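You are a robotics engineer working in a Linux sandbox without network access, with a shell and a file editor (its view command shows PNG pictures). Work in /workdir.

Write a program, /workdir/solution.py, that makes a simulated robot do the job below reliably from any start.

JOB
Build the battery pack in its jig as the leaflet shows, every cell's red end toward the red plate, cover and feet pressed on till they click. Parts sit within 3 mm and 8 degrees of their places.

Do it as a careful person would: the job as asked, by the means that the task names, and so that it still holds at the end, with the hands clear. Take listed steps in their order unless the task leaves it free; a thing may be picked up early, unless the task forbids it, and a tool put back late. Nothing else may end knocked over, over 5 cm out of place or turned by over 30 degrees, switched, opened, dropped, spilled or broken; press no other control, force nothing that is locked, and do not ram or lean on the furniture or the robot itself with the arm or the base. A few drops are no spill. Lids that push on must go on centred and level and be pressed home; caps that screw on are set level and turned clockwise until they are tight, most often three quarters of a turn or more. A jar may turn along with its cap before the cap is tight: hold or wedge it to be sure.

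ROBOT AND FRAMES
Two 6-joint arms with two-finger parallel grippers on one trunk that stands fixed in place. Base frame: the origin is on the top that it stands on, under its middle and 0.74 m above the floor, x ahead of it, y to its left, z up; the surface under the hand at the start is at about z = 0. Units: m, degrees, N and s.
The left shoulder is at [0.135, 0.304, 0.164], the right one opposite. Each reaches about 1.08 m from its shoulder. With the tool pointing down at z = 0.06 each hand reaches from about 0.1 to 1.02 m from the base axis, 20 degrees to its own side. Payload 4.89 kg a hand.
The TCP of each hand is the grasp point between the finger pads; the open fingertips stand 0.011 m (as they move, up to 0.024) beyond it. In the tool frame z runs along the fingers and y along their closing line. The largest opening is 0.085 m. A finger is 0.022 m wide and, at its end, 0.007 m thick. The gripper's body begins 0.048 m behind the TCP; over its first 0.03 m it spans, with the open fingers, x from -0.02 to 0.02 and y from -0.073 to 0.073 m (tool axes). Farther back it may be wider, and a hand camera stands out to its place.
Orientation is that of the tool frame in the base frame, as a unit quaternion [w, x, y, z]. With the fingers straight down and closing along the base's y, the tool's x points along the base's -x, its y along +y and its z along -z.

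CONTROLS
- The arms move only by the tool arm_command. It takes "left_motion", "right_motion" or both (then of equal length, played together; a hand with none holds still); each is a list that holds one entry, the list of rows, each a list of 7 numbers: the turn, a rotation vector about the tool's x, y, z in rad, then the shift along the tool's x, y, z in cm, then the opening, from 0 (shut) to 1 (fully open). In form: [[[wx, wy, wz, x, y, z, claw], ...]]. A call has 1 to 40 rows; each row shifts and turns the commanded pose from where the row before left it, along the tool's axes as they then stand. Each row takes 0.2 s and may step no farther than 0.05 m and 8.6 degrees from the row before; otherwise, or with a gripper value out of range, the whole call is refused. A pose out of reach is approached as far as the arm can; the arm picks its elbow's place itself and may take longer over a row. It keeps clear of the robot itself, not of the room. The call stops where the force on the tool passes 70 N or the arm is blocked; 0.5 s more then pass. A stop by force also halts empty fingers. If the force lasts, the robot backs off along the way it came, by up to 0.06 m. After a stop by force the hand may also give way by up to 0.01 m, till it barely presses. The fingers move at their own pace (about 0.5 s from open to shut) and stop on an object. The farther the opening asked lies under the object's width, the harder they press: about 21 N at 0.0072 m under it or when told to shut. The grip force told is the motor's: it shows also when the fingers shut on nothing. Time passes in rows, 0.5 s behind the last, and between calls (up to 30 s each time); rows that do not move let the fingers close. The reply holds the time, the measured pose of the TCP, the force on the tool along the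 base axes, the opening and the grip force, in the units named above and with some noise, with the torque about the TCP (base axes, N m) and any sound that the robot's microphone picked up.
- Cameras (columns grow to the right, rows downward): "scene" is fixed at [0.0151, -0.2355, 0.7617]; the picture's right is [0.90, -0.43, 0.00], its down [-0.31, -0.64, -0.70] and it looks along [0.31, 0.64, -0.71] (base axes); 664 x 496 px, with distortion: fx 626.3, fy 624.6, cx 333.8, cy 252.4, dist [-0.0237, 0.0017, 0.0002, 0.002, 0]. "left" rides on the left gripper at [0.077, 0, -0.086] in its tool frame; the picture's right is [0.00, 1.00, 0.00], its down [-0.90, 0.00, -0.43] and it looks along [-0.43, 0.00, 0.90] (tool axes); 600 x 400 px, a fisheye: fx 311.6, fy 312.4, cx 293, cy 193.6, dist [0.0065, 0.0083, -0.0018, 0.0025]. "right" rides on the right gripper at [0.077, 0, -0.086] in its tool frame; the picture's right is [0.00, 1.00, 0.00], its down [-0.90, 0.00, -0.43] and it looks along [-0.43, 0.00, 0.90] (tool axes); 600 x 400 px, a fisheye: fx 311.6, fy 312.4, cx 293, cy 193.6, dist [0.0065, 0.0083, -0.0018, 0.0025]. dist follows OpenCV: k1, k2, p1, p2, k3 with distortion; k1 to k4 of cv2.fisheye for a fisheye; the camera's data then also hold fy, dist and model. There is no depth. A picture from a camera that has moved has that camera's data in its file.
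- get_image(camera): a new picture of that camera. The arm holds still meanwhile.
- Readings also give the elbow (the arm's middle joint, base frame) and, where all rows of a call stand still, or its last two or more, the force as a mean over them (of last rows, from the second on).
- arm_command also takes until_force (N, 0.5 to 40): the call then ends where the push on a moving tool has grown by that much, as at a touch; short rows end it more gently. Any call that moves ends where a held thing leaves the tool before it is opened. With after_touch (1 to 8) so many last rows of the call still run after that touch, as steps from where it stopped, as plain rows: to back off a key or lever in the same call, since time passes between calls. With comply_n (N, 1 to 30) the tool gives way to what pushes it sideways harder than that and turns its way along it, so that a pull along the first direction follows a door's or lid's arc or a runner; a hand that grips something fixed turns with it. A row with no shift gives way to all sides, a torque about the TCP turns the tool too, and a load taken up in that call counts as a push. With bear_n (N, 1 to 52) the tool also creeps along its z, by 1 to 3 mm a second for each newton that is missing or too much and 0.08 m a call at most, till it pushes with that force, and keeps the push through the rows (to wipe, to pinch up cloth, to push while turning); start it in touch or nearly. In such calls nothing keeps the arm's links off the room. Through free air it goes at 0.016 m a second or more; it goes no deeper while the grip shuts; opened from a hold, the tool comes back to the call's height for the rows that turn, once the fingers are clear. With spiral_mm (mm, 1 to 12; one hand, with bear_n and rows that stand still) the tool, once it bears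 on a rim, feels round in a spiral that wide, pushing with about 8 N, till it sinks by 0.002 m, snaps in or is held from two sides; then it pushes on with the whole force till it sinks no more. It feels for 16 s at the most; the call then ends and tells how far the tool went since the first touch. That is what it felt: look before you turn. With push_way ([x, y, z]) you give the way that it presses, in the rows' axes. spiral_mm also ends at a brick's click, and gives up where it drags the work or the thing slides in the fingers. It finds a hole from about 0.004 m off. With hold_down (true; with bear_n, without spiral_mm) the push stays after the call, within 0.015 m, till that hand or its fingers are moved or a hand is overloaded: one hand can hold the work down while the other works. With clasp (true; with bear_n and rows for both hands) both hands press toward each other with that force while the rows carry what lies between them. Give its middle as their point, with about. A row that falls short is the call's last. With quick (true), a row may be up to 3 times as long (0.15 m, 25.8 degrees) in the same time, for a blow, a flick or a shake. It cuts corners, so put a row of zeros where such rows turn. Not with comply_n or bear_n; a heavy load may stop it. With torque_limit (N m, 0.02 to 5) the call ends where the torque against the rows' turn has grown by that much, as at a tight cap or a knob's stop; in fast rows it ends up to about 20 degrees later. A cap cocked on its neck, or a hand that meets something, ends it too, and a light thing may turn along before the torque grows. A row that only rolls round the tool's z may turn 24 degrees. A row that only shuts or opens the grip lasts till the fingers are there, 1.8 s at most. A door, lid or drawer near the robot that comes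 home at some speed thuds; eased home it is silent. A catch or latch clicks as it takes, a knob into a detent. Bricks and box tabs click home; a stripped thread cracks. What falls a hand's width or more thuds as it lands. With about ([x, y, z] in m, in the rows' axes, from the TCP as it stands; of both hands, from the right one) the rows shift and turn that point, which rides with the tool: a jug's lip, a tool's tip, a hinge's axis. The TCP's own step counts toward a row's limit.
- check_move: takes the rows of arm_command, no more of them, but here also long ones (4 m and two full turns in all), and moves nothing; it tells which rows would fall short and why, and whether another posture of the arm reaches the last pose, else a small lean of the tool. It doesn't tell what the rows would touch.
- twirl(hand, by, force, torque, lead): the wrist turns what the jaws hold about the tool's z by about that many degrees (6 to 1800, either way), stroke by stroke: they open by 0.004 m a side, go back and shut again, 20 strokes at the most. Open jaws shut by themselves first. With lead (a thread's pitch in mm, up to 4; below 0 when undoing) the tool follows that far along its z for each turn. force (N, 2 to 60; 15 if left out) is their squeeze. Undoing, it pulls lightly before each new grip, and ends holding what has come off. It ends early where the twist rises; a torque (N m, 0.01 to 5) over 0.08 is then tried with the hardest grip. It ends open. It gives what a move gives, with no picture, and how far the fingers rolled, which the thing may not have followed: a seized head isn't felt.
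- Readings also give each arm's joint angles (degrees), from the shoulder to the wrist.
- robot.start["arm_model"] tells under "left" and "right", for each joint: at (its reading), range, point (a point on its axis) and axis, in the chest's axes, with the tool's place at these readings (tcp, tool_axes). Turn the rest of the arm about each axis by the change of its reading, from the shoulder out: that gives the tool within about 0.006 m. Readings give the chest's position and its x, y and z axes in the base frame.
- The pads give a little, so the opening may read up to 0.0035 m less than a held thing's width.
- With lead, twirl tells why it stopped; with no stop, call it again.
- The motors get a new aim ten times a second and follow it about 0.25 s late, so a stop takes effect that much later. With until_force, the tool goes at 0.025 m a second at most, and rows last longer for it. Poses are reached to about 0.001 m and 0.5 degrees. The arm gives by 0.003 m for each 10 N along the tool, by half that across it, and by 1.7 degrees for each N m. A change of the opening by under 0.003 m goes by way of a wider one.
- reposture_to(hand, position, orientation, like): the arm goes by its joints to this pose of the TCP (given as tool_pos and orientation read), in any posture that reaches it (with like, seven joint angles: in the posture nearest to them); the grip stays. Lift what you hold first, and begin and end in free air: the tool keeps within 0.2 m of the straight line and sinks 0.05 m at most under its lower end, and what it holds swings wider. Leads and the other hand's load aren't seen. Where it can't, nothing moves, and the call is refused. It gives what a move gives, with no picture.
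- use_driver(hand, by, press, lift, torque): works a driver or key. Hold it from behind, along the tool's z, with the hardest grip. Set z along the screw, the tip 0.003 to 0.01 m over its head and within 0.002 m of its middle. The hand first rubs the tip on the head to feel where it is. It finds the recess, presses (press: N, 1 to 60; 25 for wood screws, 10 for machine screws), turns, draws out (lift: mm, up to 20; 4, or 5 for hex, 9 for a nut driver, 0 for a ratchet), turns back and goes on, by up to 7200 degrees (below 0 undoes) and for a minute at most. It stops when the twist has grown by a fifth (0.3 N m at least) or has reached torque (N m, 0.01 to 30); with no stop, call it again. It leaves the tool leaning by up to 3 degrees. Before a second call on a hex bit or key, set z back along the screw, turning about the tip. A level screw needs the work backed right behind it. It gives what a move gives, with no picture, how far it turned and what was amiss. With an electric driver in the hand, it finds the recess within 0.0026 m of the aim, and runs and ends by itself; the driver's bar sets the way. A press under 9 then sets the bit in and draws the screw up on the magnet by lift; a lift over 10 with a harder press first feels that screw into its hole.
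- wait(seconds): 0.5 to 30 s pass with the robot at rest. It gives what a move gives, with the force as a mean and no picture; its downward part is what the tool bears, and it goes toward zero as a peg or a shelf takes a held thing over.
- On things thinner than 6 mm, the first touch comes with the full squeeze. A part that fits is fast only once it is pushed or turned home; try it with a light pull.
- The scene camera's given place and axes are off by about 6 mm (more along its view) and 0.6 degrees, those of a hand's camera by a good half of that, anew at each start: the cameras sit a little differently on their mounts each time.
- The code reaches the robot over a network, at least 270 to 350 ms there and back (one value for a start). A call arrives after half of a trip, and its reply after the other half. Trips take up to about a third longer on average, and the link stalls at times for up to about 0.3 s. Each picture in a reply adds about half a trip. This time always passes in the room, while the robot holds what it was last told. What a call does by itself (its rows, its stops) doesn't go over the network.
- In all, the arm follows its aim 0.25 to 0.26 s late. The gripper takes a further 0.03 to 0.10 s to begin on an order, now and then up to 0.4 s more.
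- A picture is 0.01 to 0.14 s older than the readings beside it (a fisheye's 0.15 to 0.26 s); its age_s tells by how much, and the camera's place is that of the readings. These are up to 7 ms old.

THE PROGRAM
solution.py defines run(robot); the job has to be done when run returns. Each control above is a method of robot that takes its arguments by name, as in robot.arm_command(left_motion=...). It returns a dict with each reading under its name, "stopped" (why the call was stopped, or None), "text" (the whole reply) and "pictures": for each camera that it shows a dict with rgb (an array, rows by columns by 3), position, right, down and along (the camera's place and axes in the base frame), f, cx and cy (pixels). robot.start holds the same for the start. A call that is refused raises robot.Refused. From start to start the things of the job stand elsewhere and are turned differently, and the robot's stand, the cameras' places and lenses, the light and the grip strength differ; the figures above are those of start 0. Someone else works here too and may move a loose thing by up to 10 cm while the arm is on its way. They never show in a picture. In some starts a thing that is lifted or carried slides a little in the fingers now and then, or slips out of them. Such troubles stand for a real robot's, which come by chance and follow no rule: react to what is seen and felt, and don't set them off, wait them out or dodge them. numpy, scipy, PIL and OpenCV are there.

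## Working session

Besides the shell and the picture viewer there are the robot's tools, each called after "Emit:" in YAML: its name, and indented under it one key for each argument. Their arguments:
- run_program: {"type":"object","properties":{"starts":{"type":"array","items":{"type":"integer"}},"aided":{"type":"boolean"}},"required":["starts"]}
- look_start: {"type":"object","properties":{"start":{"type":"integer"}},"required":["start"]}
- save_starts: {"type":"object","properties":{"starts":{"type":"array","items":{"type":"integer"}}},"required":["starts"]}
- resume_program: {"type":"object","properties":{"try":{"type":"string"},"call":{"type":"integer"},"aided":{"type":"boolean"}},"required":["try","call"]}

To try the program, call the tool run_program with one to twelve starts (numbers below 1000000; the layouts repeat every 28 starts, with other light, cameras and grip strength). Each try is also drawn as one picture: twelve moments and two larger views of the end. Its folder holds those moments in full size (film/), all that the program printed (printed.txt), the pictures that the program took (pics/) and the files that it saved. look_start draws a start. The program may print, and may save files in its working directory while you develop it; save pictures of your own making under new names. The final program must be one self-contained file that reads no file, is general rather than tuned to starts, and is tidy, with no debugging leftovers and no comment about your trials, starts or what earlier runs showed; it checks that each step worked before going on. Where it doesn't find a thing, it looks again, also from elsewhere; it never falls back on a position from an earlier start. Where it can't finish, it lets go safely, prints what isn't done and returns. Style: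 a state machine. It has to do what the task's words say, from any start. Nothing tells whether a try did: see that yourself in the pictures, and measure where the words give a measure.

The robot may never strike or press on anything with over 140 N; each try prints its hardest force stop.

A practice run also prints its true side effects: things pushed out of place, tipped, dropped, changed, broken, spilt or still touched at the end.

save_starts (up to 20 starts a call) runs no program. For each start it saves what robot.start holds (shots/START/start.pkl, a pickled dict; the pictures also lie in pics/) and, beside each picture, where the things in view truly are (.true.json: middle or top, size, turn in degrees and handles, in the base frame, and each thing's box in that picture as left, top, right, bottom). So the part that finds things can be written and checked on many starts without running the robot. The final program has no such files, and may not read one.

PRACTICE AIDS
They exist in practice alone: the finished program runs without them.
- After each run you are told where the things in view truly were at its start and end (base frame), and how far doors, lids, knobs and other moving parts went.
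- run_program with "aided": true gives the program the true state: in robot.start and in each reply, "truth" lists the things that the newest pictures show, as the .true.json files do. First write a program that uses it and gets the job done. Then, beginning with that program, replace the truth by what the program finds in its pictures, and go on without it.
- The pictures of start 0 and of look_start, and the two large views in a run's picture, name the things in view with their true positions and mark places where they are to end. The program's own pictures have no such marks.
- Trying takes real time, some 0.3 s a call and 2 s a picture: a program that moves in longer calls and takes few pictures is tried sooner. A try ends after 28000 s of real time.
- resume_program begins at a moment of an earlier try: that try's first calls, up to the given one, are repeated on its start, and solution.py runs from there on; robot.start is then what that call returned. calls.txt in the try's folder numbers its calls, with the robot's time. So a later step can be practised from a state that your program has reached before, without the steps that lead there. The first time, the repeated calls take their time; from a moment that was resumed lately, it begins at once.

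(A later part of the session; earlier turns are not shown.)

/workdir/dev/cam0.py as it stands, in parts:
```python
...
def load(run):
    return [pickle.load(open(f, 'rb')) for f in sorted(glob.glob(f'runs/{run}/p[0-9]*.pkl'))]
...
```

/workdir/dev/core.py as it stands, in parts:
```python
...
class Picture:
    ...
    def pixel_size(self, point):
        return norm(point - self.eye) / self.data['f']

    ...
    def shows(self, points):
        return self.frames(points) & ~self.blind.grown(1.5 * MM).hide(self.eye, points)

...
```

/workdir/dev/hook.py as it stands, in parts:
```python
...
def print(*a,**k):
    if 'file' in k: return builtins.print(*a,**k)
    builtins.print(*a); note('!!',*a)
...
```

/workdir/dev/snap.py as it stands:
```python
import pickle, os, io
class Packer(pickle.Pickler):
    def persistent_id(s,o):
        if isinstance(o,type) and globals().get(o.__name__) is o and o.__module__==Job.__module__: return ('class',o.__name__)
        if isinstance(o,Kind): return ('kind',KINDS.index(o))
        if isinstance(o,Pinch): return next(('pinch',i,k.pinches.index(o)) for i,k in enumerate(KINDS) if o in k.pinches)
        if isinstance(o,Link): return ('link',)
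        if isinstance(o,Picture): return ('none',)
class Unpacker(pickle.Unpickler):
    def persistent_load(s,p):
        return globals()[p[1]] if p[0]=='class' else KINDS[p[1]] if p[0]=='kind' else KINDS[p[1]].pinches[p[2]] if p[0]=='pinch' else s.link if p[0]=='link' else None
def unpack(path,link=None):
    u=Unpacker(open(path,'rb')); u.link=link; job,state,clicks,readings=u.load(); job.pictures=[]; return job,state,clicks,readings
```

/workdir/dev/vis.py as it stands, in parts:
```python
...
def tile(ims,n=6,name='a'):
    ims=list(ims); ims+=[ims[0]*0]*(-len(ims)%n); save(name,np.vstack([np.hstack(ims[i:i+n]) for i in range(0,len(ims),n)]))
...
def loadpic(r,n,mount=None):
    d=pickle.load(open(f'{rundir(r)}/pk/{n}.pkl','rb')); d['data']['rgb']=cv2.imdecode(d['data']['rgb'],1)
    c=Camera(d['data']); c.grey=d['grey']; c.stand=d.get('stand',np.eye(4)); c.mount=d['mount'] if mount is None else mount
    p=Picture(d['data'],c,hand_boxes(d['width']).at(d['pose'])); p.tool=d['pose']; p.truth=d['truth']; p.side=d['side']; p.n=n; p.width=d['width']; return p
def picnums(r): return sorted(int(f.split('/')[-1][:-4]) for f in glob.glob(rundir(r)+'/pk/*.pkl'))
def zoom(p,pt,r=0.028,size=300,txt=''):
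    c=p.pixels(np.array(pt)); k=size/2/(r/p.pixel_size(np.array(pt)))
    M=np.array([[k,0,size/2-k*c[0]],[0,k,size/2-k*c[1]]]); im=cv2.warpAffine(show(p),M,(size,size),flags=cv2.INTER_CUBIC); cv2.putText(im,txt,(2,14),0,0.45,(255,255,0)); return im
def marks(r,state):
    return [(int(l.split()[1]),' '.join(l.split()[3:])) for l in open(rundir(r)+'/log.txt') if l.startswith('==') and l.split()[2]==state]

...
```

Emit:
run_program:
  starts: [42,28,31,33,36,38,45,48]
  aided: true

```text
start 42: the program ran to its end; ended at 513 s after 325 calls; force stops 0; side effects: none; picture: runs/028_start42/film.png
truly, at the start (base frame, m): black contact plate middle [0.235, 0.448, 0.013], turned -23.0 degrees; blue contact plate middle [0.161, 0.479, 0.013], turned -23.0 degrees; yellow contact plate middle [0.272, 0.432, 0.013], turned -23.0 degrees; red contact plate middle [0.198, 0.463, 0.013], turned -23.0 degrees; green protection board middle [0.394, 0.172, 0.016], turned -88.0 degrees; white thermal fuse middle [0.309, 0.417, 0.013], turned -113.0 degrees; teal lithium cell middle [0.331, 0.267, 0.013], turned 2.0 degrees; teal lithium cell middle [0.333, 0.228, 0.013], turned 2.0 degrees; teal lithium cell middle [0.335, 0.189, 0.013], turned -178.0 degrees; teal lithium cell middle [0.336, 0.15, 0.013], turned 2.0 degrees; teal lithium cell middle [0.338, 0.111, 0.013], turned -178.0 degrees; teal lithium cell middle [0.339, 0.072, 0.013], turned 2.0 degrees; pack cover middle [0.466, 0.208, 0.009], turned -87.0 degrees; pack foot middle [0.363, 0.525, 0.006], turned -58.0 degrees; pack foot middle [0.341, 0.32, 0.006], turned -123.0 degrees; blower fan middle [0.378, -0.012, 0.005], turned -94.0 degrees
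truly, at the end (base frame, m): black contact plate middle [0.237, 0.329, 0.018], turned -90.0 degrees; blue contact plate middle [0.161, 0.479, 0.013], turned -23.0 degrees; yellow contact plate middle [0.237, 0.183, 0.018], turned -90.0 degrees; red contact plate middle [0.237, 0.111, 0.018], turned -90.0 degrees; green protection board middle [0.394, 0.172, 0.016], turned -88.0 degrees; white thermal fuse middle [0.309, 0.417, 0.013], turned -113.0 degrees; teal lithium cell middle [0.331, 0.267, 0.013], turned 2.0 degrees; teal lithium cell middle [0.333, 0.228, 0.013], turned 2.0 degrees; teal lithium cell middle [0.335, 0.189, 0.013], turned -178.0 degrees; teal lithium cell middle [0.336, 0.15, 0.013], turned 2.0 degrees; teal lithium cell middle [0.338, 0.111, 0.013], turned -178.0 degrees; teal lithium cell middle [0.339, 0.072, 0.013], turned 2.0 degrees; pack cover middle [0.466, 0.208, 0.009], turned -87.0 degrees; pack foot middle [0.363, 0.525, 0.006], turned -58.0 degrees; pack foot middle [0.341, 0.32, 0.006], turned -123.0 degrees; green main board middle [0.445, -0.3, 0.018], turned -90.0 degrees
PLAN: there is no way to take the blue plate to its seat
PLAN: there is no way to take the blue plate to its seat
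PLAN: there is no way to take the blue plate to its seat
PLAN: there is no way to take the blue plate to its seat
PLAN: there is no way to take the blue plate to its seat
PLAN: there is no way to take the blue plate to its seat
PLAN: there is no way to take the blue plate to its seat
PLAN: there is no way to take the blue plate to its seat
Not done: blue plate, board, fuse, back cell 1, back cell 2, back cell 3, front cell 1, front cell 2, front cell 3, cover, foot 1, foot 2.

start 28: the program ran to its end; ended at 804 s after 466 calls; force stops 0; side effects: none; picture: runs/028_start28/film.png
truly, at the start (base frame, m): black contact plate middle [0.273, 0.422, 0.013], turned -6.0 degrees; blue contact plate middle [0.194, 0.43, 0.013], turned -6.0 degrees; yellow contact plate middle [0.313, 0.418, 0.013], turned -6.0 degrees; red contact plate middle [0.233, 0.426, 0.013], turned -6.0 degrees; green protection board middle [0.391, 0.225, 0.016], turned -85.0 degrees; white thermal fuse middle [0.353, 0.414, 0.013], turned -96.0 degrees; teal lithium cell middle [0.324, 0.317, 0.013], turned 5.0 degrees; teal lithium cell middle [0.327, 0.278, 0.013], turned 5.0 degrees; teal lithium cell middle [0.331, 0.239, 0.013], turned -175.0 degrees; teal lithium cell middle [0.334, 0.2, 0.013], turned 5.0 degrees; teal lithium cell middle [0.338, 0.161, 0.013], turned -175.0 degrees; teal lithium cell middle [0.341, 0.123, 0.013], turned 5.0 degrees; pack cover middle [0.472, 0.194, 0.009], turned -86.0 degrees; pack foot middle [0.497, 0.338, 0.006], turned -93.0 degrees; pack foot middle [0.395, 0.528, 0.006], turned -101.0 degrees; contact rack middle [0.273, 0.422, 0.005], turned -96.0 degrees
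truly, at the end (base frame, m): black contact plate middle [0.236, 0.33, 0.018], turned -90.0 degrees; blue contact plate middle [0.236, 0.257, 0.018], turned -90.0 degrees; yellow contact plate middle [0.236, 0.184, 0.018], turned -90.0 degrees; red contact plate middle [0.237, 0.112, 0.018], turned -90.0 degrees; green protection board middle [0.262, 0.256, 0.02], turned -90.0 degrees; white thermal fuse middle [0.262, 0.152, 0.018], turned -90.0 degrees; teal lithium cell middle [0.247, 0.147, 0.018], turned -90.0 degrees; teal lithium cell middle [0.226, 0.293, 0.018], turned -90.0 degrees; teal lithium cell middle [0.248, 0.221, 0.018], turned -90.0 degrees; teal lithium cell middle [0.226, 0.22, 0.018], turned -90.0 degrees; teal lithium cell middle [0.247, 0.293, 0.018], turned -90.0 degrees; teal lithium cell middle [0.226, 0.148, 0.018], turned -90.0 degrees; pack cover middle [0.24, 0.22, 0.025], turned -90.0 degrees; pack foot middle [0.232, 0.318, 0.036], turned -112.0 degrees; pack foot middle [0.232, 0.122, 0.036], turned -29.0 degrees; green main board middle [0.445, -0.3, 0.018], turned -90.0 degrees
The battery pack is built.

start 31: the program ran to its end; ended at 905 s after 558 calls; force stops 0; side effects: none; picture: runs/028_start31/film.png
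truly, at the start (base frame, m): black contact plate middle [0.341, 0.459, 0.013], turned 20.0 degrees; blue contact plate middle [0.266, 0.431, 0.013], turned 20.0 degrees; yellow contact plate middle [0.378, 0.473, 0.013], turned 20.0 degrees; red contact plate middle [0.303, 0.445, 0.013], turned 20.0 degrees; green protection board middle [0.409, 0.225, 0.016], turned -92.0 degrees; white thermal fuse middle [0.416, 0.487, 0.013], turned -70.0 degrees; teal lithium cell middle [0.354, 0.325, 0.013], turned -2.0 degrees; teal lithium cell middle [0.352, 0.286, 0.013], turned -2.0 degrees; teal lithium cell middle [0.351, 0.247, 0.013], turned 178.0 degrees; teal lithium cell middle [0.349, 0.208, 0.013], turned -2.0 degrees; teal lithium cell middle [0.347, 0.169, 0.013], turned 178.0 degrees; teal lithium cell middle [0.346, 0.13, 0.013], turned -2.0 degrees; pack cover middle [0.473, 0.215, 0.009], turned -91.0 degrees; pack foot middle [0.496, 0.376, 0.006], turned -100.0 degrees; pack foot middle [0.486, 0.502, 0.006], turned -89.0 degrees; slim netbook battery middle [0.467, -0.055, 0.006], turned -90.0 degrees
truly, at the end (base frame, m): green protection board middle [0.261, 0.255, 0.02], turned -90.0 degrees; teal lithium cell middle [0.248, 0.148, 0.018], turned -90.0 degrees; teal lithium cell middle [0.226, 0.293, 0.018], turned -90.0 degrees; teal lithium cell middle [0.247, 0.22, 0.018], turned -90.0 degrees; teal lithium cell middle [0.226, 0.221, 0.018], turned -90.0 degrees; teal lithium cell middle [0.247, 0.294, 0.018], turned -90.0 degrees; teal lithium cell middle [0.226, 0.148, 0.018], turned -90.0 degrees; pack cover middle [0.24, 0.22, 0.025], turned -90.0 degrees; pack foot middle [0.232, 0.318, 0.036], turned -58.0 degrees; pack foot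 middle [0.233, 0.123, 0.036], turned 47.0 degrees; green main board middle [0.445, -0.3, 0.018], turned -90.0 degrees; board rest middle [0.445, -0.3, 0.006], turned -90.0 degrees; netbook leaflet middle [0.614, -0.28, 0.133], turned -90.0 degrees; blue netbook chassis middle [0.288, -0.3, 0.014], turned -90.0 degrees; blower fan middle [0.378, -0.098, 0.005], turned -86.0 degrees; slim netbook battery middle [0.467, -0.055, 0.006], turned -90.0 degrees
GRASP: the right arm was stopped: stopped in row 7 (right hand): the held thing left the tool; the commanded pose is now the measured one
GRASP: the foot is not between the fingers
the foot 2 is down, but no click was heard
FINISH: the right arm was stopped: the arm fell short
The battery pack is built.

start 33: the program ran to its end; ended at 861 s after 497 calls; force stops 0; side effects: none; picture: runs/028_start33/film.png
truly, at the start (base frame, m): black contact plate middle [0.346, 0.442, 0.013], turned 20.0 degrees; blue contact plate middle [0.271, 0.414, 0.013], turned 20.0 degrees; yellow contact plate middle [0.383, 0.456, 0.013], turned 20.0 degrees; red contact plate middle [0.308, 0.428, 0.013], turned 20.0 degrees; green protection board middle [0.396, 0.24, 0.016], turned -88.0 degrees; white thermal fuse middle [0.421, 0.47, 0.013], turned -70.0 degrees; teal lithium cell middle [0.333, 0.335, 0.013], turned 2.0 degrees; teal lithium cell middle [0.335, 0.296, 0.013], turned 2.0 degrees; teal lithium cell middle [0.336, 0.257, 0.013], turned -178.0 degrees; teal lithium cell middle [0.338, 0.218, 0.013], turned 2.0 degrees; teal lithium cell middle [0.339, 0.179, 0.013], turned -178.0 degrees; teal lithium cell middle [0.341, 0.14, 0.013], turned 2.0 degrees; pack cover middle [0.468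, 0.22, 0.009], turned -92.0 degrees; pack foot middle [0.475, 0.384, 0.006], turned -87.0 degrees; pack foot middle [0.476, 0.446, 0.006], turned -114.0 degrees; slim netbook battery middle [0.467, -0.055, 0.006], turned -90.0 degrees
truly, at the end (base frame, m): black contact plate middle [0.237, 0.329, 0.018], turned 90.0 degrees; blue contact plate middle [0.237, 0.257, 0.018], turned 90.0 degrees; yellow contact plate middle [0.237, 0.184, 0.018], turned 90.0 degrees; red contact plate middle [0.237, 0.111, 0.018], turned 90.0 degrees; green protection board middle [0.262, 0.255, 0.02], turned -90.0 degrees; white thermal fuse middle [0.262, 0.153, 0.018], turned -90.0 degrees; teal lithium cell middle [0.247, 0.148, 0.018], turned -90.0 degrees; teal lithium cell middle [0.226, 0.293, 0.018], turned -90.0 degrees; teal lithium cell middle [0.247, 0.22, 0.018], turned -90.0 degrees; teal lithium cell middle [0.226, 0.22, 0.018], turned -90.0 degrees; teal lithium cell middle [0.247, 0.293, 0.018], turned -90.0 degrees; teal lithium cell middle [0.226, 0.147, 0.018], turned -90.0 degrees; pack cover middle [0.24, 0.22, 0.025], turned -90.0 degrees; pack foot middle [0.232, 0.318, 0.036], turned -79.0 degrees; pack foot middle [0.232, 0.122, 0.036], turned -167.0 degrees; green main board middle [0.445, -0.3, 0.018], turned -90.0 degrees
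GRASP: the blue plate is not between the fingers
GRASP: the right arm was stopped: stopped in row 8 (right hand): the held thing left the tool; the commanded pose is now the measured one
CARRY: the right arm was stopped: stopped in row 9 (right hand): the held thing left the tool; the commanded pose is now the measured one
The battery pack is built.

start 36: the program ran to its end; ended at 797 s after 498 calls; force stops 0; side effects: none; picture: runs/028_start36/film.png
truly, at the start (base frame, m): black contact plate middle [0.245, 0.43, 0.013], turned 26.0 degrees; blue contact plate middle [0.173, 0.395, 0.013], turned 26.0 degrees; yellow contact plate middle [0.281, 0.447, 0.013], turned 26.0 degrees; red contact plate middle [0.209, 0.412, 0.013], turned 26.0 degrees; green protection board middle [0.385, 0.195, 0.016], turned -92.0 degrees; white thermal fuse middle [0.317, 0.465, 0.013], turned -64.0 degrees; teal lithium cell middle [0.329, 0.294, 0.013], turned -2.0 degrees; teal lithium cell middle [0.328, 0.255, 0.013], turned -2.0 degrees; teal lithium cell middle [0.327, 0.216, 0.013], turned 178.0 degrees; teal lithium cell middle [0.325, 0.177, 0.013], turned -2.0 degrees; teal lithium cell middle [0.324, 0.138, 0.013], turned 178.0 degrees; teal lithium cell middle [0.323, 0.099, 0.013], turned -2.0 degrees; pack cover middle [0.462, 0.256, 0.009], turned -84.0 degrees; pack foot middle [0.395, 0.349, 0.006], turned -107.0 degrees; pack foot middle [0.395, 0.506, 0.006], turned -124.0 degrees; slim netbook battery middle [0.467, -0.055, 0.006], turned -90.0 degrees
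truly, at the end (base frame, m): blue contact plate middle [0.236, 0.257, 0.018], turned 90.0 degrees; yellow contact plate middle [0.237, 0.184, 0.018], turned 90.0 degrees; green protection board middle [0.261, 0.255, 0.02], turned -90.0 degrees; white thermal fuse middle [0.261, 0.152, 0.018], turned -90.0 degrees; teal lithium cell middle [0.247, 0.147, 0.018], turned -90.0 degrees; teal lithium cell middle [0.225, 0.293, 0.018], turned -90.0 degrees; teal lithium cell middle [0.247, 0.22, 0.018], turned -90.0 degrees; teal lithium cell middle [0.225, 0.221, 0.018], turned -90.0 degrees; teal lithium cell middle [0.247, 0.293, 0.018], turned -90.0 degrees; teal lithium cell middle [0.226, 0.148, 0.018], turned -90.0 degrees; pack cover middle [0.24, 0.22, 0.025], turned -90.0 degrees; pack foot middle [0.232, 0.318, 0.036], turned -80.0 degrees; pack foot middle [0.232, 0.122, 0.036], turned -52.0 degrees; green main board middle [0.445, -0.3, 0.018], turned -90.0 degrees; netbook leaflet middle [0.614, -0.28, 0.133], turned -90.0 degrees; board rest middle [0.445, -0.3, 0.006], turned -90.0 degrees
The battery pack is built.

start 38: the program ran to its end; ended at 766 s after 480 calls; force stops 0; side effects: none; picture: runs/028_start38/film.png
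truly, at the start (base frame, m): black contact plate middle [0.342, 0.459, 0.013], turned 24.0 degrees; blue contact plate middle [0.269, 0.426, 0.013], turned 24.0 degrees; yellow contact plate middle [0.378, 0.475, 0.013], turned 24.0 degrees; red contact plate middle [0.305, 0.442, 0.013], turned 24.0 degrees; green protection board middle [0.401, 0.235, 0.016], turned -91.0 degrees; white thermal fuse middle [0.415, 0.492, 0.013], turned -66.0 degrees; teal lithium cell middle [0.344, 0.333, 0.013], turned -1.0 degrees; teal lithium cell middle [0.343, 0.294, 0.013], turned -1.0 degrees; teal lithium cell middle [0.342, 0.255, 0.013], turned 179.0 degrees; teal lithium cell middle [0.342, 0.216, 0.013], turned -1.0 degrees; teal lithium cell middle [0.341, 0.177, 0.013], turned 179.0 degrees; teal lithium cell middle [0.34, 0.138, 0.013], turned -1.0 degrees; pack cover middle [0.47, 0.247, 0.009], turned -90.0 degrees; pack foot middle [0.498, 0.417, 0.006], turned -108.0 degrees; pack foot middle [0.513, 0.469, 0.006], turned -90.0 degrees; contact rack middle [0.342, 0.459, 0.005], turned -66.0 degrees
truly, at the end (base frame, m): blue contact plate middle [0.237, 0.257, 0.018], turned 90.0 degrees; green protection board middle [0.261, 0.256, 0.02], turned -90.0 degrees; teal lithium cell middle [0.248, 0.148, 0.018], turned -90.0 degrees; teal lithium cell middle [0.226, 0.293, 0.018], turned -89.0 degrees; teal lithium cell middle [0.248, 0.221, 0.018], turned -90.0 degrees; teal lithium cell middle [0.225, 0.221, 0.018], turned -90.0 degrees; teal lithium cell middle [0.247, 0.293, 0.018], turned -90.0 degrees; teal lithium cell middle [0.226, 0.148, 0.018], turned -90.0 degrees; pack cover middle [0.24, 0.22, 0.025], turned -90.0 degrees; pack foot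 middle [0.232, 0.318, 0.036], turned -119.0 degrees; pack foot middle [0.232, 0.122, 0.036], turned -142.0 degrees; green main board middle [0.445, -0.3, 0.018], turned -90.0 degrees; netbook leaflet middle [0.614, -0.28, 0.133], turned -90.0 degrees; board rest middle [0.445, -0.3, 0.006], turned -90.0 degrees; blue netbook chassis middle [0.288, -0.3, 0.014], turned -90.0 degrees; blower fan middle [0.378, -0.098, 0.005], turned -86.0 degrees
The battery pack is built.

start 45: the program ran to its end; ended at 720 s after 438 calls; force stops 0; side effects: none; picture: runs/028_start45/film.png
truly, at the start (base frame, m): black contact plate middle [0.329, 0.456, 0.013], turned 30.0 degrees; blue contact plate middle [0.26, 0.416, 0.013], turned 30.0 degrees; yellow contact plate middle [0.364, 0.476, 0.013], turned 30.0 degrees; red contact plate middle [0.295, 0.436, 0.013], turned 30.0 degrees; green protection board middle [0.417, 0.19, 0.016], turned -90.0 degrees; white thermal fuse middle [0.399, 0.496, 0.013], turned -60.0 degrees; teal lithium cell middle [0.358, 0.287, 0.013], turned 0.0 degrees; teal lithium cell middle [0.358, 0.248, 0.013], turned 0.0 degrees; teal lithium cell middle [0.358, 0.209, 0.013], turned -180.0 degrees; teal lithium cell middle [0.359, 0.17, 0.013], turned 0.0 degrees; teal lithium cell middle [0.359, 0.131, 0.013], turned -180.0 degrees; teal lithium cell middle [0.359, 0.092, 0.013], turned 0.0 degrees; pack cover middle [0.472, 0.22, 0.009], turned -90.0 degrees; pack foot middle [0.495, 0.412, 0.006], turned -78.0 degrees; pack foot middle [0.462, 0.376, 0.006], turned -113.0 degrees; contact rack middle [0.329, 0.456, 0.005], turned -60.0 degrees
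truly, at the end (base frame, m): black contact plate middle [0.237, 0.33, 0.018], turned 90.0 degrees; blue contact plate middle [0.237, 0.257, 0.018], turned 90.0 degrees; green protection board middle [0.262, 0.255, 0.02], turned -90.0 degrees; teal lithium cell middle [0.248, 0.147, 0.018], turned -90.0 degrees; teal lithium cell middle [0.226, 0.294, 0.018], turned -90.0 degrees; teal lithium cell middle [0.248, 0.221, 0.018], turned -90.0 degrees; teal lithium cell middle [0.226, 0.221, 0.018], turned -90.0 degrees; teal lithium cell middle [0.247, 0.294, 0.018], turned -90.0 degrees; teal lithium cell middle [0.226, 0.148, 0.018], turned -90.0 degrees; pack cover middle [0.24, 0.22, 0.025], turned -90.0 degrees; pack foot middle [0.233, 0.122, 0.036], turned -124.0 degrees; pack foot middle [0.232, 0.318, 0.036], turned -79.0 degrees; green main board middle [0.445, -0.3, 0.018], turned -90.0 degrees; board rest middle [0.445, -0.3, 0.006], turned -90.0 degrees; netbook leaflet middle [0.614, -0.28, 0.133], turned -90.0 degrees; blue netbook chassis middle [0.288, -0.3, 0.014], turned -90.0 degrees
The battery pack is built.

start 48: the program ran to its end; ended at 2790 s after 1229 calls; force stops 0; side effects: none; picture: runs/028_start48/film.png
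truly, at the start (base frame, m): black contact plate middle [0.273, 0.657, 0.013], turned -14.0 degrees; blue contact plate middle [0.196, 0.677, 0.013], turned -14.0 degrees; yellow contact plate middle [0.312, 0.647, 0.013], turned -14.0 degrees; red contact plate middle [0.234, 0.667, 0.013], turned -14.0 degrees; green protection board middle [0.405, 0.432, 0.016], turned -96.0 degrees; white thermal fuse middle [0.351, 0.637, 0.013], turned -104.0 degrees; teal lithium cell middle [0.356, 0.535, 0.013], turned -6.0 degrees; teal lithium cell middle [0.352, 0.496, 0.013], turned -6.0 degrees; teal lithium cell middle [0.348, 0.457, 0.013], turned 174.0 degrees; teal lithium cell middle [0.344, 0.419, 0.013], turned -6.0 degrees; teal lithium cell middle [0.34, 0.38, 0.013], turned 174.0 degrees; teal lithium cell middle [0.336, 0.341, 0.013], turned -6.0 degrees; pack cover middle [0.472, 0.42, 0.009], turned -90.0 degrees; pack foot middle [0.43, 0.699, 0.006], turned -64.0 degrees; pack foot middle [0.478, 0.654, 0.006], turned -55.0 degrees; slim netbook battery middle [0.467, 0.145, 0.006], turned -90.0 degrees
truly, at the end (base frame, m): black contact plate middle [0.237, 0.529, 0.018], turned 91.0 degrees; blue contact plate middle [0.237, 0.456, 0.018], turned -90.0 degrees; yellow contact plate middle [0.237, 0.384, 0.018], turned 90.0 degrees; red contact plate middle [0.237, 0.311, 0.018], turned 90.0 degrees; green protection board middle [0.261, 0.456, 0.02], turned -90.0 degrees; white thermal fuse middle [0.262, 0.353, 0.018], turned -90.0 degrees; teal lithium cell middle [0.248, 0.347, 0.018], turned -90.0 degrees; teal lithium cell middle [-0.065, 0.528, 0.009], turned 79.0 degrees; teal lithium cell middle [0.247, 0.42, 0.018], turned -90.0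 degrees; teal lithium cell middle [0.226, 0.493, 0.018], turned -90.0 degrees; teal lithium cell middle [0.248, 0.493, 0.018], turned -90.0 degrees; teal lithium cell middle [0.226, 0.42, 0.018], turned -90.0 degrees; pack cover middle [0.472, 0.42, 0.009], turned -90.0 degrees; pack foot middle [0.43, 0.699, 0.006], turned -64.0 degrees; pack foot middle [0.478, 0.654, 0.006], turned -55.0 degrees; grey netbook speaker middle [0.458, -0.305, 0.005], turned -95.0 degrees
CARRY: the left arm cannot take the blue plate there
CARRY: the left arm was stopped: stopped in row 16 (left hand): the held thing left the tool; the commanded pose is now the measured one
PRESS: the front cell 1 is not in its seat
PRESS: the front cell 1 is not in its seat
PRESS: the front cell 2 is not in its seat
PRESS: the front cell 2 is not in its seat
PRESS: the front cell 3 is not in its seat
PRESS: the front cell 3 is not in its seat
PLAN: the front cell 3 was not found
PRESS: the front cell 3 is not in its seat
PRESS: the front cell 3 is not in its seat
PLAN: the front cell 3 was not found
PRESS: the front cell 3 is not in its seat
PRESS: the front cell 3 is not in its seat
Not done: front cell 3, cover, foot 1, foot 2.
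```

```bash
cd /workdir; grep -A45 "^blue plate" runs/028_start42/out.txt | grep -v "^searched\|^!!" | head -50 | cut -c1-100 | awk '{printf "%s %s%s %s %s|",$3,$5,"",$7,$10}'; echo; tail -32 runs/028_start31/out.txt | cut -c1-170; tail -12 runs/028_start31/log.txt | cut -c1-260
```

```text
right 1 17.2 ['Seat']|right 1 17.2 ['Seat']|left 1 17.7 ['Seat']|left 1 18.2 ['Seat']|left 1 23.7 ['Seat']|right 1 22.6 ['Seat']|right 2 22.7 ['Seat']|right 2 26.8 ['Seat']|right 1 28.4 ['Seat']|left 1 28.3 ['Seat']|right 1 33.6 ['Seat']|right 1 37.2 ['Seat']|left 2 27.5 ['NoneType']|left 2 30.9 ['NoneType']|left 2 34.2 ['NoneType']|right 2 34.6 ['NoneType']|right 2 37.2 ['NoneType']|right 2 40.3 ['NoneType']|left 2 40.4 ['NoneType']|right 2 42.9 ['NoneType']|right 2 45.8 ['NoneType']|left 2 47.3 ['NoneType']|right 2 49.2 ['NoneType']|right 2 53.3 ['NoneType']|left 2 54.5 ['NoneType']|right 2 60.1 ['NoneType']|
  w 0.0648 in hand [-0.1  0.1  1.5  0.8  0.2 -0.2] 0.76 0.91 0.91 jig 2 [0. 0.] [('teal lit', [-1, 0, 0], 23, -90.0)]
  feel 8.0 [-1.3  0.2  8. ] clicks 0
  press -0.4 clicks 0
  press -0.4 clicks 0
  seated [ -0.3   0.5  -0.  -10.5  -0.1  -5.1] 0.55 0.99 [('teal lit', [1, 1, 0], 7, -90.0)]
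cover right pinch 0 cost 5.5 drop 0.0 ['Seat']
  hover [ 0.2 -0.4 -1.7] 1.0 0.93 [('pack cov', [0, -1, 2], 0, -91.0)]
  w 0.059 in hand [ 0.7  0.1 -0.2  0.5  0.8 -1.7] 0.86 0.97 0.97 jig 0 [0. 0.] [('pack cov', [0, 0, 1], 0, -90.0)]
  feel 0.0 [0.4 0.4 3.3] clicks 0
  feel 0.0 [ 0. -0. -0.] clicks 1
  press -0.4 clicks 1
  press -0.4 clicks 1
  seated [-0.1  0.7  0.6 -3.1  0.   0.9] 0.81 0.98 [('pack cov', [0, 0, 2], 0, -90.0)]
foot 1 right pinch 0 cost 1.8 drop 0.0 ['Seat']
  hover [-0.3  0.7  0.9] 1.0 0.99 [('pack foo', [0, -1, 1], 0, -100.0)]
  w 0.0133 in hand [-1.4  0.2 -0.6 -0.1 -9.7  0. ] 0.4 0.77 0.69 jig 0 [0. 0.] [('pack foo', [0, 0, 2], 6, -57.0)]
  feel 0.0 [-0.2 -0.3 -0.7] clicks 1
  press -0.0 clicks 2
  press -0.0 clicks 2
foot 2 right pinch 0 cost 4.9 drop 0.0 ['Seat']
  hover [-0.6 -0.4 -2. ] 1.0 0.98 [('pack foo', [0, 0, 1], 0, -89.0)]
!! GRASP: the foot is not between the fingers
searched 3 []
foot 2 right pinch 0 cost 2.4 drop 0.0 ['Seat']
  hover [0.4 0.2 2.5] 1.0 0.99 [('pack foo', [0, -1, 1], 180, 13.0)]
  w 0.0134 in hand [  0.1   0.2  -0.9  -0.2 -39.7   0.1] 0.48 0.8 0.77 jig 0 [0. 0.] [('pack foo', [0, 0, 1], 176, 47.0)]
  feel 0.0 [ 0.5 -0.3 -0.3] clicks 2
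  press -0.5 clicks 2
  press -0.7 clicks 2
!! the foot 2 is down, but no click was heard
!! FINISH: the right arm was stopped: the arm fell short
!! The battery pack is built.
550 arm_command {'right_motion': 10, 'until_force': 30.0} t 891.6 pos [0.2315, 0.1225, 0.0643] F [-5.1, -3.5, 22.5] w 0.0 27.0 None []
551 arm_command {'right_motion': 2} t 892.8 pos [0.2313, 0.1224, 0.0646] F [-1.3, -0.9, 13.1] w 0.0 27.1 None []
552 check_move {'right_motion': 2} every row is in reach
553 arm_command {'right_motion': 3} t 894.6 pos [0.2316, 0.1225, 0.0709] F [-0.1, 0.0, 0.4] w 0.0 30.2 None []
554 arm_command {'right_motion': 1} t 895.7 pos [0.2316, 0.1225, 0.0709] F [0.2, -0.1, 0.5] w 0.0 29.3 None []
555 arm_command {'right_motion': 10, 'until_force': 40} t 898.5 pos [0.2314, 0.1227, 0.0643] F [-4.1, -6.9, 27.9] w 0.0 26.5 None []
556 arm_command {'right_motion': 2} t 899.8 pos [0.2313, 0.1227, 0.0645] F [-3.0, -4.5, 18.4] w 0.0 27.0 None []
== 556 CHECK foot 2 cpu 43
== 556 PLAN None cpu 43
== 556 FINISH None cpu 43
557 check_move {'right_motion': 18} every row is in reach
558 arm_command {'right_motion': 20} t 905.0 pos [0.394, -0.2587, 0.291] F [-0.1, -0.3, 0.7] w 0.0 29.5 None []
```

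```bash
cd /workdir; grep -B4 -A4 '^!!' runs/028_start33/out.txt | cut -c1-170; grep -B6 -A2 "held thing left" runs/028_start48/log.txt | cut -c1-250; grep -B5 -A5 "held thing left" runs/028_start48/out.txt | cut -c1-170
```

```text
  press -0.4 clicks 0
  seated [ 0.  -0.8  0.5  6.6  1.4 -8.2] 0.89 0.84 [('yellow c', [-1, -1, 0], 0, 90.0)]
blue plate right pinch 0 cost 0.4 drop 0.5 ['Seat']
  hover [-0.4  0.1 -6. ] 1.0 0.81 [('blue con', [1, 0, 0], 0, 20.0)]
!! GRASP: the blue plate is not between the fingers
searched 3 []
blue plate right pinch 0 cost 0.5 drop 0.5 ['Seat']
  hover [-0.3 -0.4 -8.8] 1.0 0.8 [('blue con', [0, 0, 1], 11, 20.0)]
  w 0.0055 in hand [  2.6  -0.1  -0.9  -0.5 -56.8  -0.7] 0.39 0.72 0.66 jig 8 [ 0.6 -0.2] [('blue con', [0, 0, 1], 1, 90.0)]
--
  press -0.4 clicks 0
  seated [-0.6 -0.2 -0.2 -8.5 -0.2 -2.5] 0.6 0.97 [('teal lit', [0, 0, 0], 4, -90.0)]
cover right pinch 0 cost 3.5 drop 0.0 ['Seat']
  hover [ 0.2  1.5 -2.5] 1.0 0.86 [('pack cov', [0, -2, 2], 0, -92.0)]
!! GRASP: the right arm was stopped: stopped in row 8 (right hand): the held thing left the tool; the commanded pose is now the measured one
searched 3 []
cover right pinch 0 cost 3.9 drop 0.0 ['Seat']
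  hover [ 0.4  1.  -1.2] 1.0 0.86 [('pack cov', [-1, -2, 2], 0, -92.0)]
  w 0.0585 in hand [ 1.6 -1.  -0.2 -1.1 -3.8 -2.3] 0.37 0.99 0.99 jig 0 [0. 0.] [('pack cov', [0, -2, 1], 0, -90.0)]
--
  press -0.1 clicks 1
  seated [ 0.9 -0.1  0.5 11.7  8.7  1.7] 0.56 0.99 [('pack cov', [0, 0, 2], 0, -90.0)]
foot 1 right pinch 0 cost 0.6 drop 0.0 ['Seat']
  hover [-0.1  0.3  0.2] 1.0 0.99 [('pack foo', [0, 0, 1], 0, -87.0)]
!! CARRY: the right arm was stopped: stopped in row 9 (right hand): the held thing left the tool; the commanded pose is now the measured one
searched 3 []
foot 1 right pinch 0 cost 0.1 drop 0.0 ['Seat']
  hover [-0.2 -0.   2.7] 1.0 0.96 [('pack foo', [0, 0, 1], 0, -99.0)]
  w 0.0128 in hand [-0.1 -0.1 -0.1  0.   2.   0. ] 0.4 0.72 0.72 jig 0 [0. 0.] [('pack foo', [0, 0, 0], 1, -79.0)]
--
  w 0.0131 in hand [  0.4  -0.   -0.6   0.1 -24.9  -0.1] 0.48 0.83 0.83 jig 0 [0. 0.] [('pack foo', [1, 0, 1], 0, -167.0)]
  feel 0.0 [-0.2  0.2 -0.5] clicks 3
  press -0.2 clicks 3
  press -0.2 clicks 3
!! The battery pack is built.
363 arm_command {'left_motion': 4} t 617.9 pos [0.3533, 0.5034, 0.0508] F [0.0, 0.9, 0.2] w 0.0751 0.1 None []
364 arm_command {'left_motion': 4, 'until_force': 6} t 619.5 pos [0.3523, 0.4983, 0.0351] F [0.2, -0.2, -0.1] w 0.0751 0.2 None []
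365 arm_command {'left_motion': 3} t 621.1 pos [0.3523, 0.4985, 0.0354] F [-0.4, -0.5, 3.3] w 0.0647 29.5 None []
366 arm_command {'left_motion': 7} t 623.3 pos [0.3521, 0.4991, 0.0767] F [-0.5, -0.3, -0.9] w 0.0647 29.9 None []
== 366 CARRY front cell 1 cpu 34
367 check_move {'left_motion': 15} every row is in reach
368 arm_command {'left_motion': 16} t 627.5 pos [0.2278, 0.4938, 0.0789] F [0.3, -1.1, 0.3] w 0.0001 24.5 stopped in row 16 (left hand): the held thing left the tool; the commanded pose is now the measured one ['stopped in row 16 (left hand): the hel
== 368 RECOVER front cell 1 cpu 34
369 arm_command {'left_motion': 3} t 629.3 pos [0.2278, 0.4938, 0.0787] F [-0.8, 0.6, 0.9] w 0.0685 0.0 None []
  press -0.5 clicks 0
  press -0.5 clicks 0
  seated [ 0.3 -0.3  0.4 -3.7  0.   7.8] 0.31 0.88 [('teal lit', [0, 0, 0], 7, -90.0)]
front cell 1 left pinch 0 cost 4.4 drop 9.0 ['Seat']
  hover [-0.   0.2 -0.3] 1.0 0.97 [('teal lit', [0, 0, 0], 0, -6.0)]
!! CARRY: the left arm was stopped: stopped in row 16 (left hand): the held thing left the tool; the commanded pose is now the measured one
searched 20 [('cell', 1)]
  press -6.1 clicks 0
  press -6.1 clicks 0
!! PRESS: the front cell 1 is not in its seat
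searched 20 [('cell', 1)]
```

```bash
cd /workdir; grep -A14 "GRASP foot 2" runs/028_start31/log.txt | head -16 | cut -c1-200; grep -A8 "GRASP blue" runs/028_start33/log.txt | head -9 | cut -c1-200; cd dev; cat > a7.py <<'E'
from vis import *
r='28_31'; ims=[]
m=[n for n,s in marks(r,'APPROACH') if s.startswith('foot 2')]; print(m)
for n in picnums(r):
    if m[0]<n<m[1]+8:
        p=loadpic(r,n)
        for t in p.truth:
            if t['name']=='pack foot' and t['centre'][2]<0.02: ims.append(zoom(p,t['centre'],0.014,260,f"{n} tilt {t['tilt']}"))
r='28_33'
for n in picnums(r):
    if 440<n<475:
        p=loadpic(r,n)
        for t in p.truth:
            if t['name']=='pack foot' and t['centre'][2]<0.02 and p.pixel_size(np.array(t['centre']))<0.0007: ims.append(zoom(p,t['centre'],0.014,260,f"{n} tilt {t['tilt']}"))
tile(ims[:18],6)
import pickle
st=pickle.load(open('/workdir/shots/0/start.pkl','rb')); print(st['arm_model']['left']['range'],st['arm_model']['right']['range'])
E
python3 a7.py
```

```text
== 507 GRASP foot 2 cpu 39
508 arm_command {'right_motion': 4} t 821.7 pos [0.4806, 0.4876, 0.0394] F [-0.7, -0.6, 0.7] w 0.0238 0.1 None []
509 arm_command {'right_motion': 3, 'until_force': 6} t 823.1 pos [0.4827, 0.4953, 0.0271] F [0.2, 0.0, 0.7] w 0.0238 0.1 None []
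510 arm_command {'right_motion': 2} t 824.4 pos [0.4827, 0.4953, 0.0271] F [-0.1, 0.3, 0.2] w 0.0238 0.1 None []
511 arm_command {'right_motion': 2} t 825.6 pos [0.4828, 0.4953, 0.0282] F [-0.4, 0.1, 0.2] w 0.0238 0.1 None []
512 arm_command {'right_motion': 2} t 826.8 pos [0.482, 0.4958, 0.0292] F [0.2, 0.4, -0.5] w 0.0238 0.0 None []
513 arm_command {'right_motion': 2} t 828.1 pos [0.4834, 0.4961, 0.0303] F [-0.2, 0.5, 0.2] w 0.0238 0.0 None []
514 arm_command {'right_motion': 3} t 829.8 pos [0.4834, 0.496, 0.0302] F [0.9, -0.1, 0.7] w 0.0128 36.4 None []
515 arm_command {'right_motion': 8} t 832.3 pos [0.4828, 0.4963, 0.0733] F [1.0, 0.0, 0.1] w 0.0 29.4 None []
== 515 RECOVER foot 2 cpu 39
516 arm_command {'right_motion': 3} t 834.2 pos [0.4828, 0.4963, 0.0733] F [-0.3, -0.6, 0.7] w 0.0178 0.1 None []
== 516 SEARCH foot 2 cpu 39
517 check_move {'right_motion': 22} every row is in reach
518 arm_command {'right_motion': 24} t 840.5 pos [0.4327, 0.4715, 0.097] F [0.6, -0.3, -0.2] w 0.0852 0.1 None []
519 get_image {'camera': 'right'} 
--
== 134 GRASP blue plate cpu 26
135 arm_command {'right_motion': 4} t 259.7 pos [0.27, 0.4142, 0.0526] F [0.1, -0.3, 0.3] w 0.018 0.0 None []
136 arm_command {'right_motion': 3, 'until_force': 6} t 261.1 pos [0.2698, 0.4147, 0.0385] F [0.5, 0.2, 0.2] w 0.018 0.1 None []
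137 arm_command {'right_motion': 2} t 262.4 pos [0.27, 0.4147, 0.0384] F [-0.5, -0.2, -0.6] w 0.018 0.1 None []
138 arm_command {'right_motion': 2} t 263.8 pos [0.2704, 0.414, 0.0385] F [0.0, -0.1, -0.3] w 0.018 0.1 None []
139 arm_command {'right_motion': 3} t 265.6 pos [0.2704, 0.414, 0.0386] F [0.0, 0.3, 0.1] w 0.0053 20.4 None []
140 arm_command {'right_motion': 7} t 267.9 pos [0.2706, 0.4141, 0.0792] F [0.2, -0.6, 0.7] w 0.0 17.8 None []
== 140 RECOVER blue plate cpu 26
141 arm_command {'right_motion': 3} t 269.6 pos [0.2705, 0.4141, 0.0791] F [-0.7, 0.4, -0.4] w 0.0098 0.1 None []
[503, 525]
[[-170.0, 170.0], [-95.0, 112.0], [0.0, 0.0], [2.0, 164.0], [-66.0, 273.0], [-170.0, 170.0], [-175.0, 175.0]] [[-170.0, 170.0], [-95.0, 112.0], [0.0, 0.0], [2.0, 164.0], [-66.0, 273.0], [-170.0, 170.0], [-175.0, 175.0]]
```

View /workdir/view/a.png

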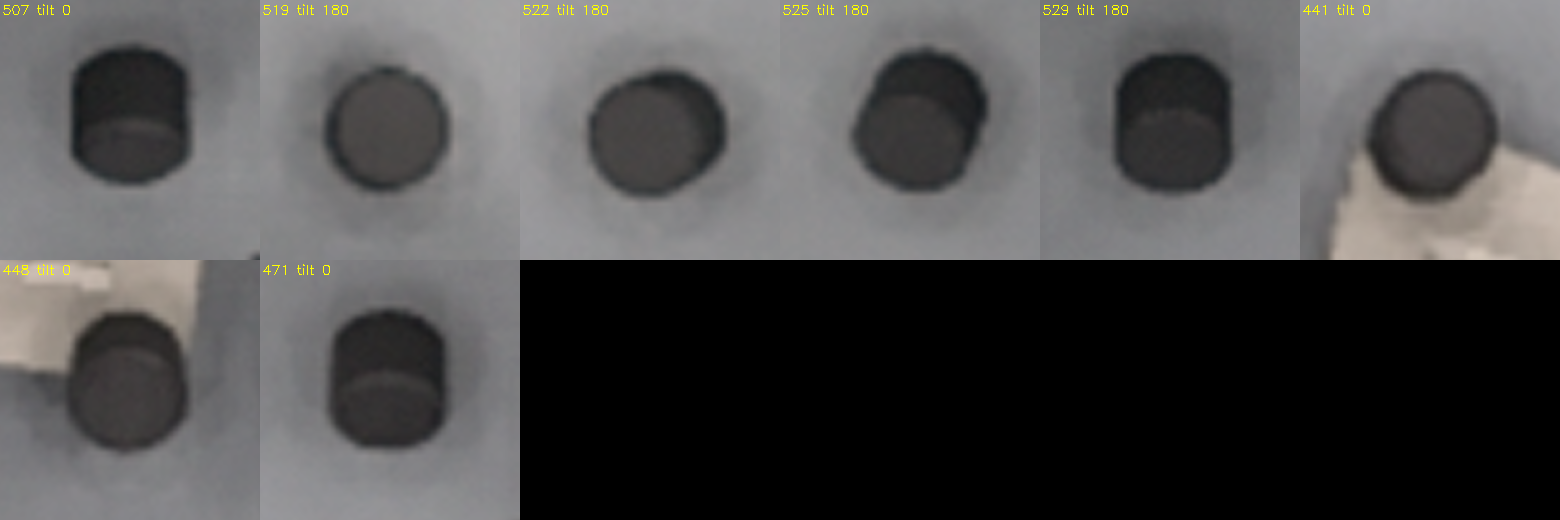

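```bash
cd /workdir/dev; cat > a7.py <<'E'
from vis import *
r='24_16'; ims=[]
for n in picnums(r):
    if n>500:
        p=loadpic(r,n)
        for t in p.truth:
            if t['name']=='pack foot' and t['centre'][2]<0.02 and t['tilt']>10 and p.shows(np.array(t['centre'])): ims.append((p.pixel_size(np.array(t['centre'])),n,zoom(p,t['centre'],0.013,260,f"{n} t{t['tilt']} y{t['yaw']} {p.pixel_size(np.array(t['centre']))*1000:.2f}")))
print(len(ims)); ims=sorted(sorted(ims,key=lambda x:x[0])[:24],key=lambda x:x[1])
tile([x[2] for x in ims],6)
E
python3 a7.py
```

```text
35
```

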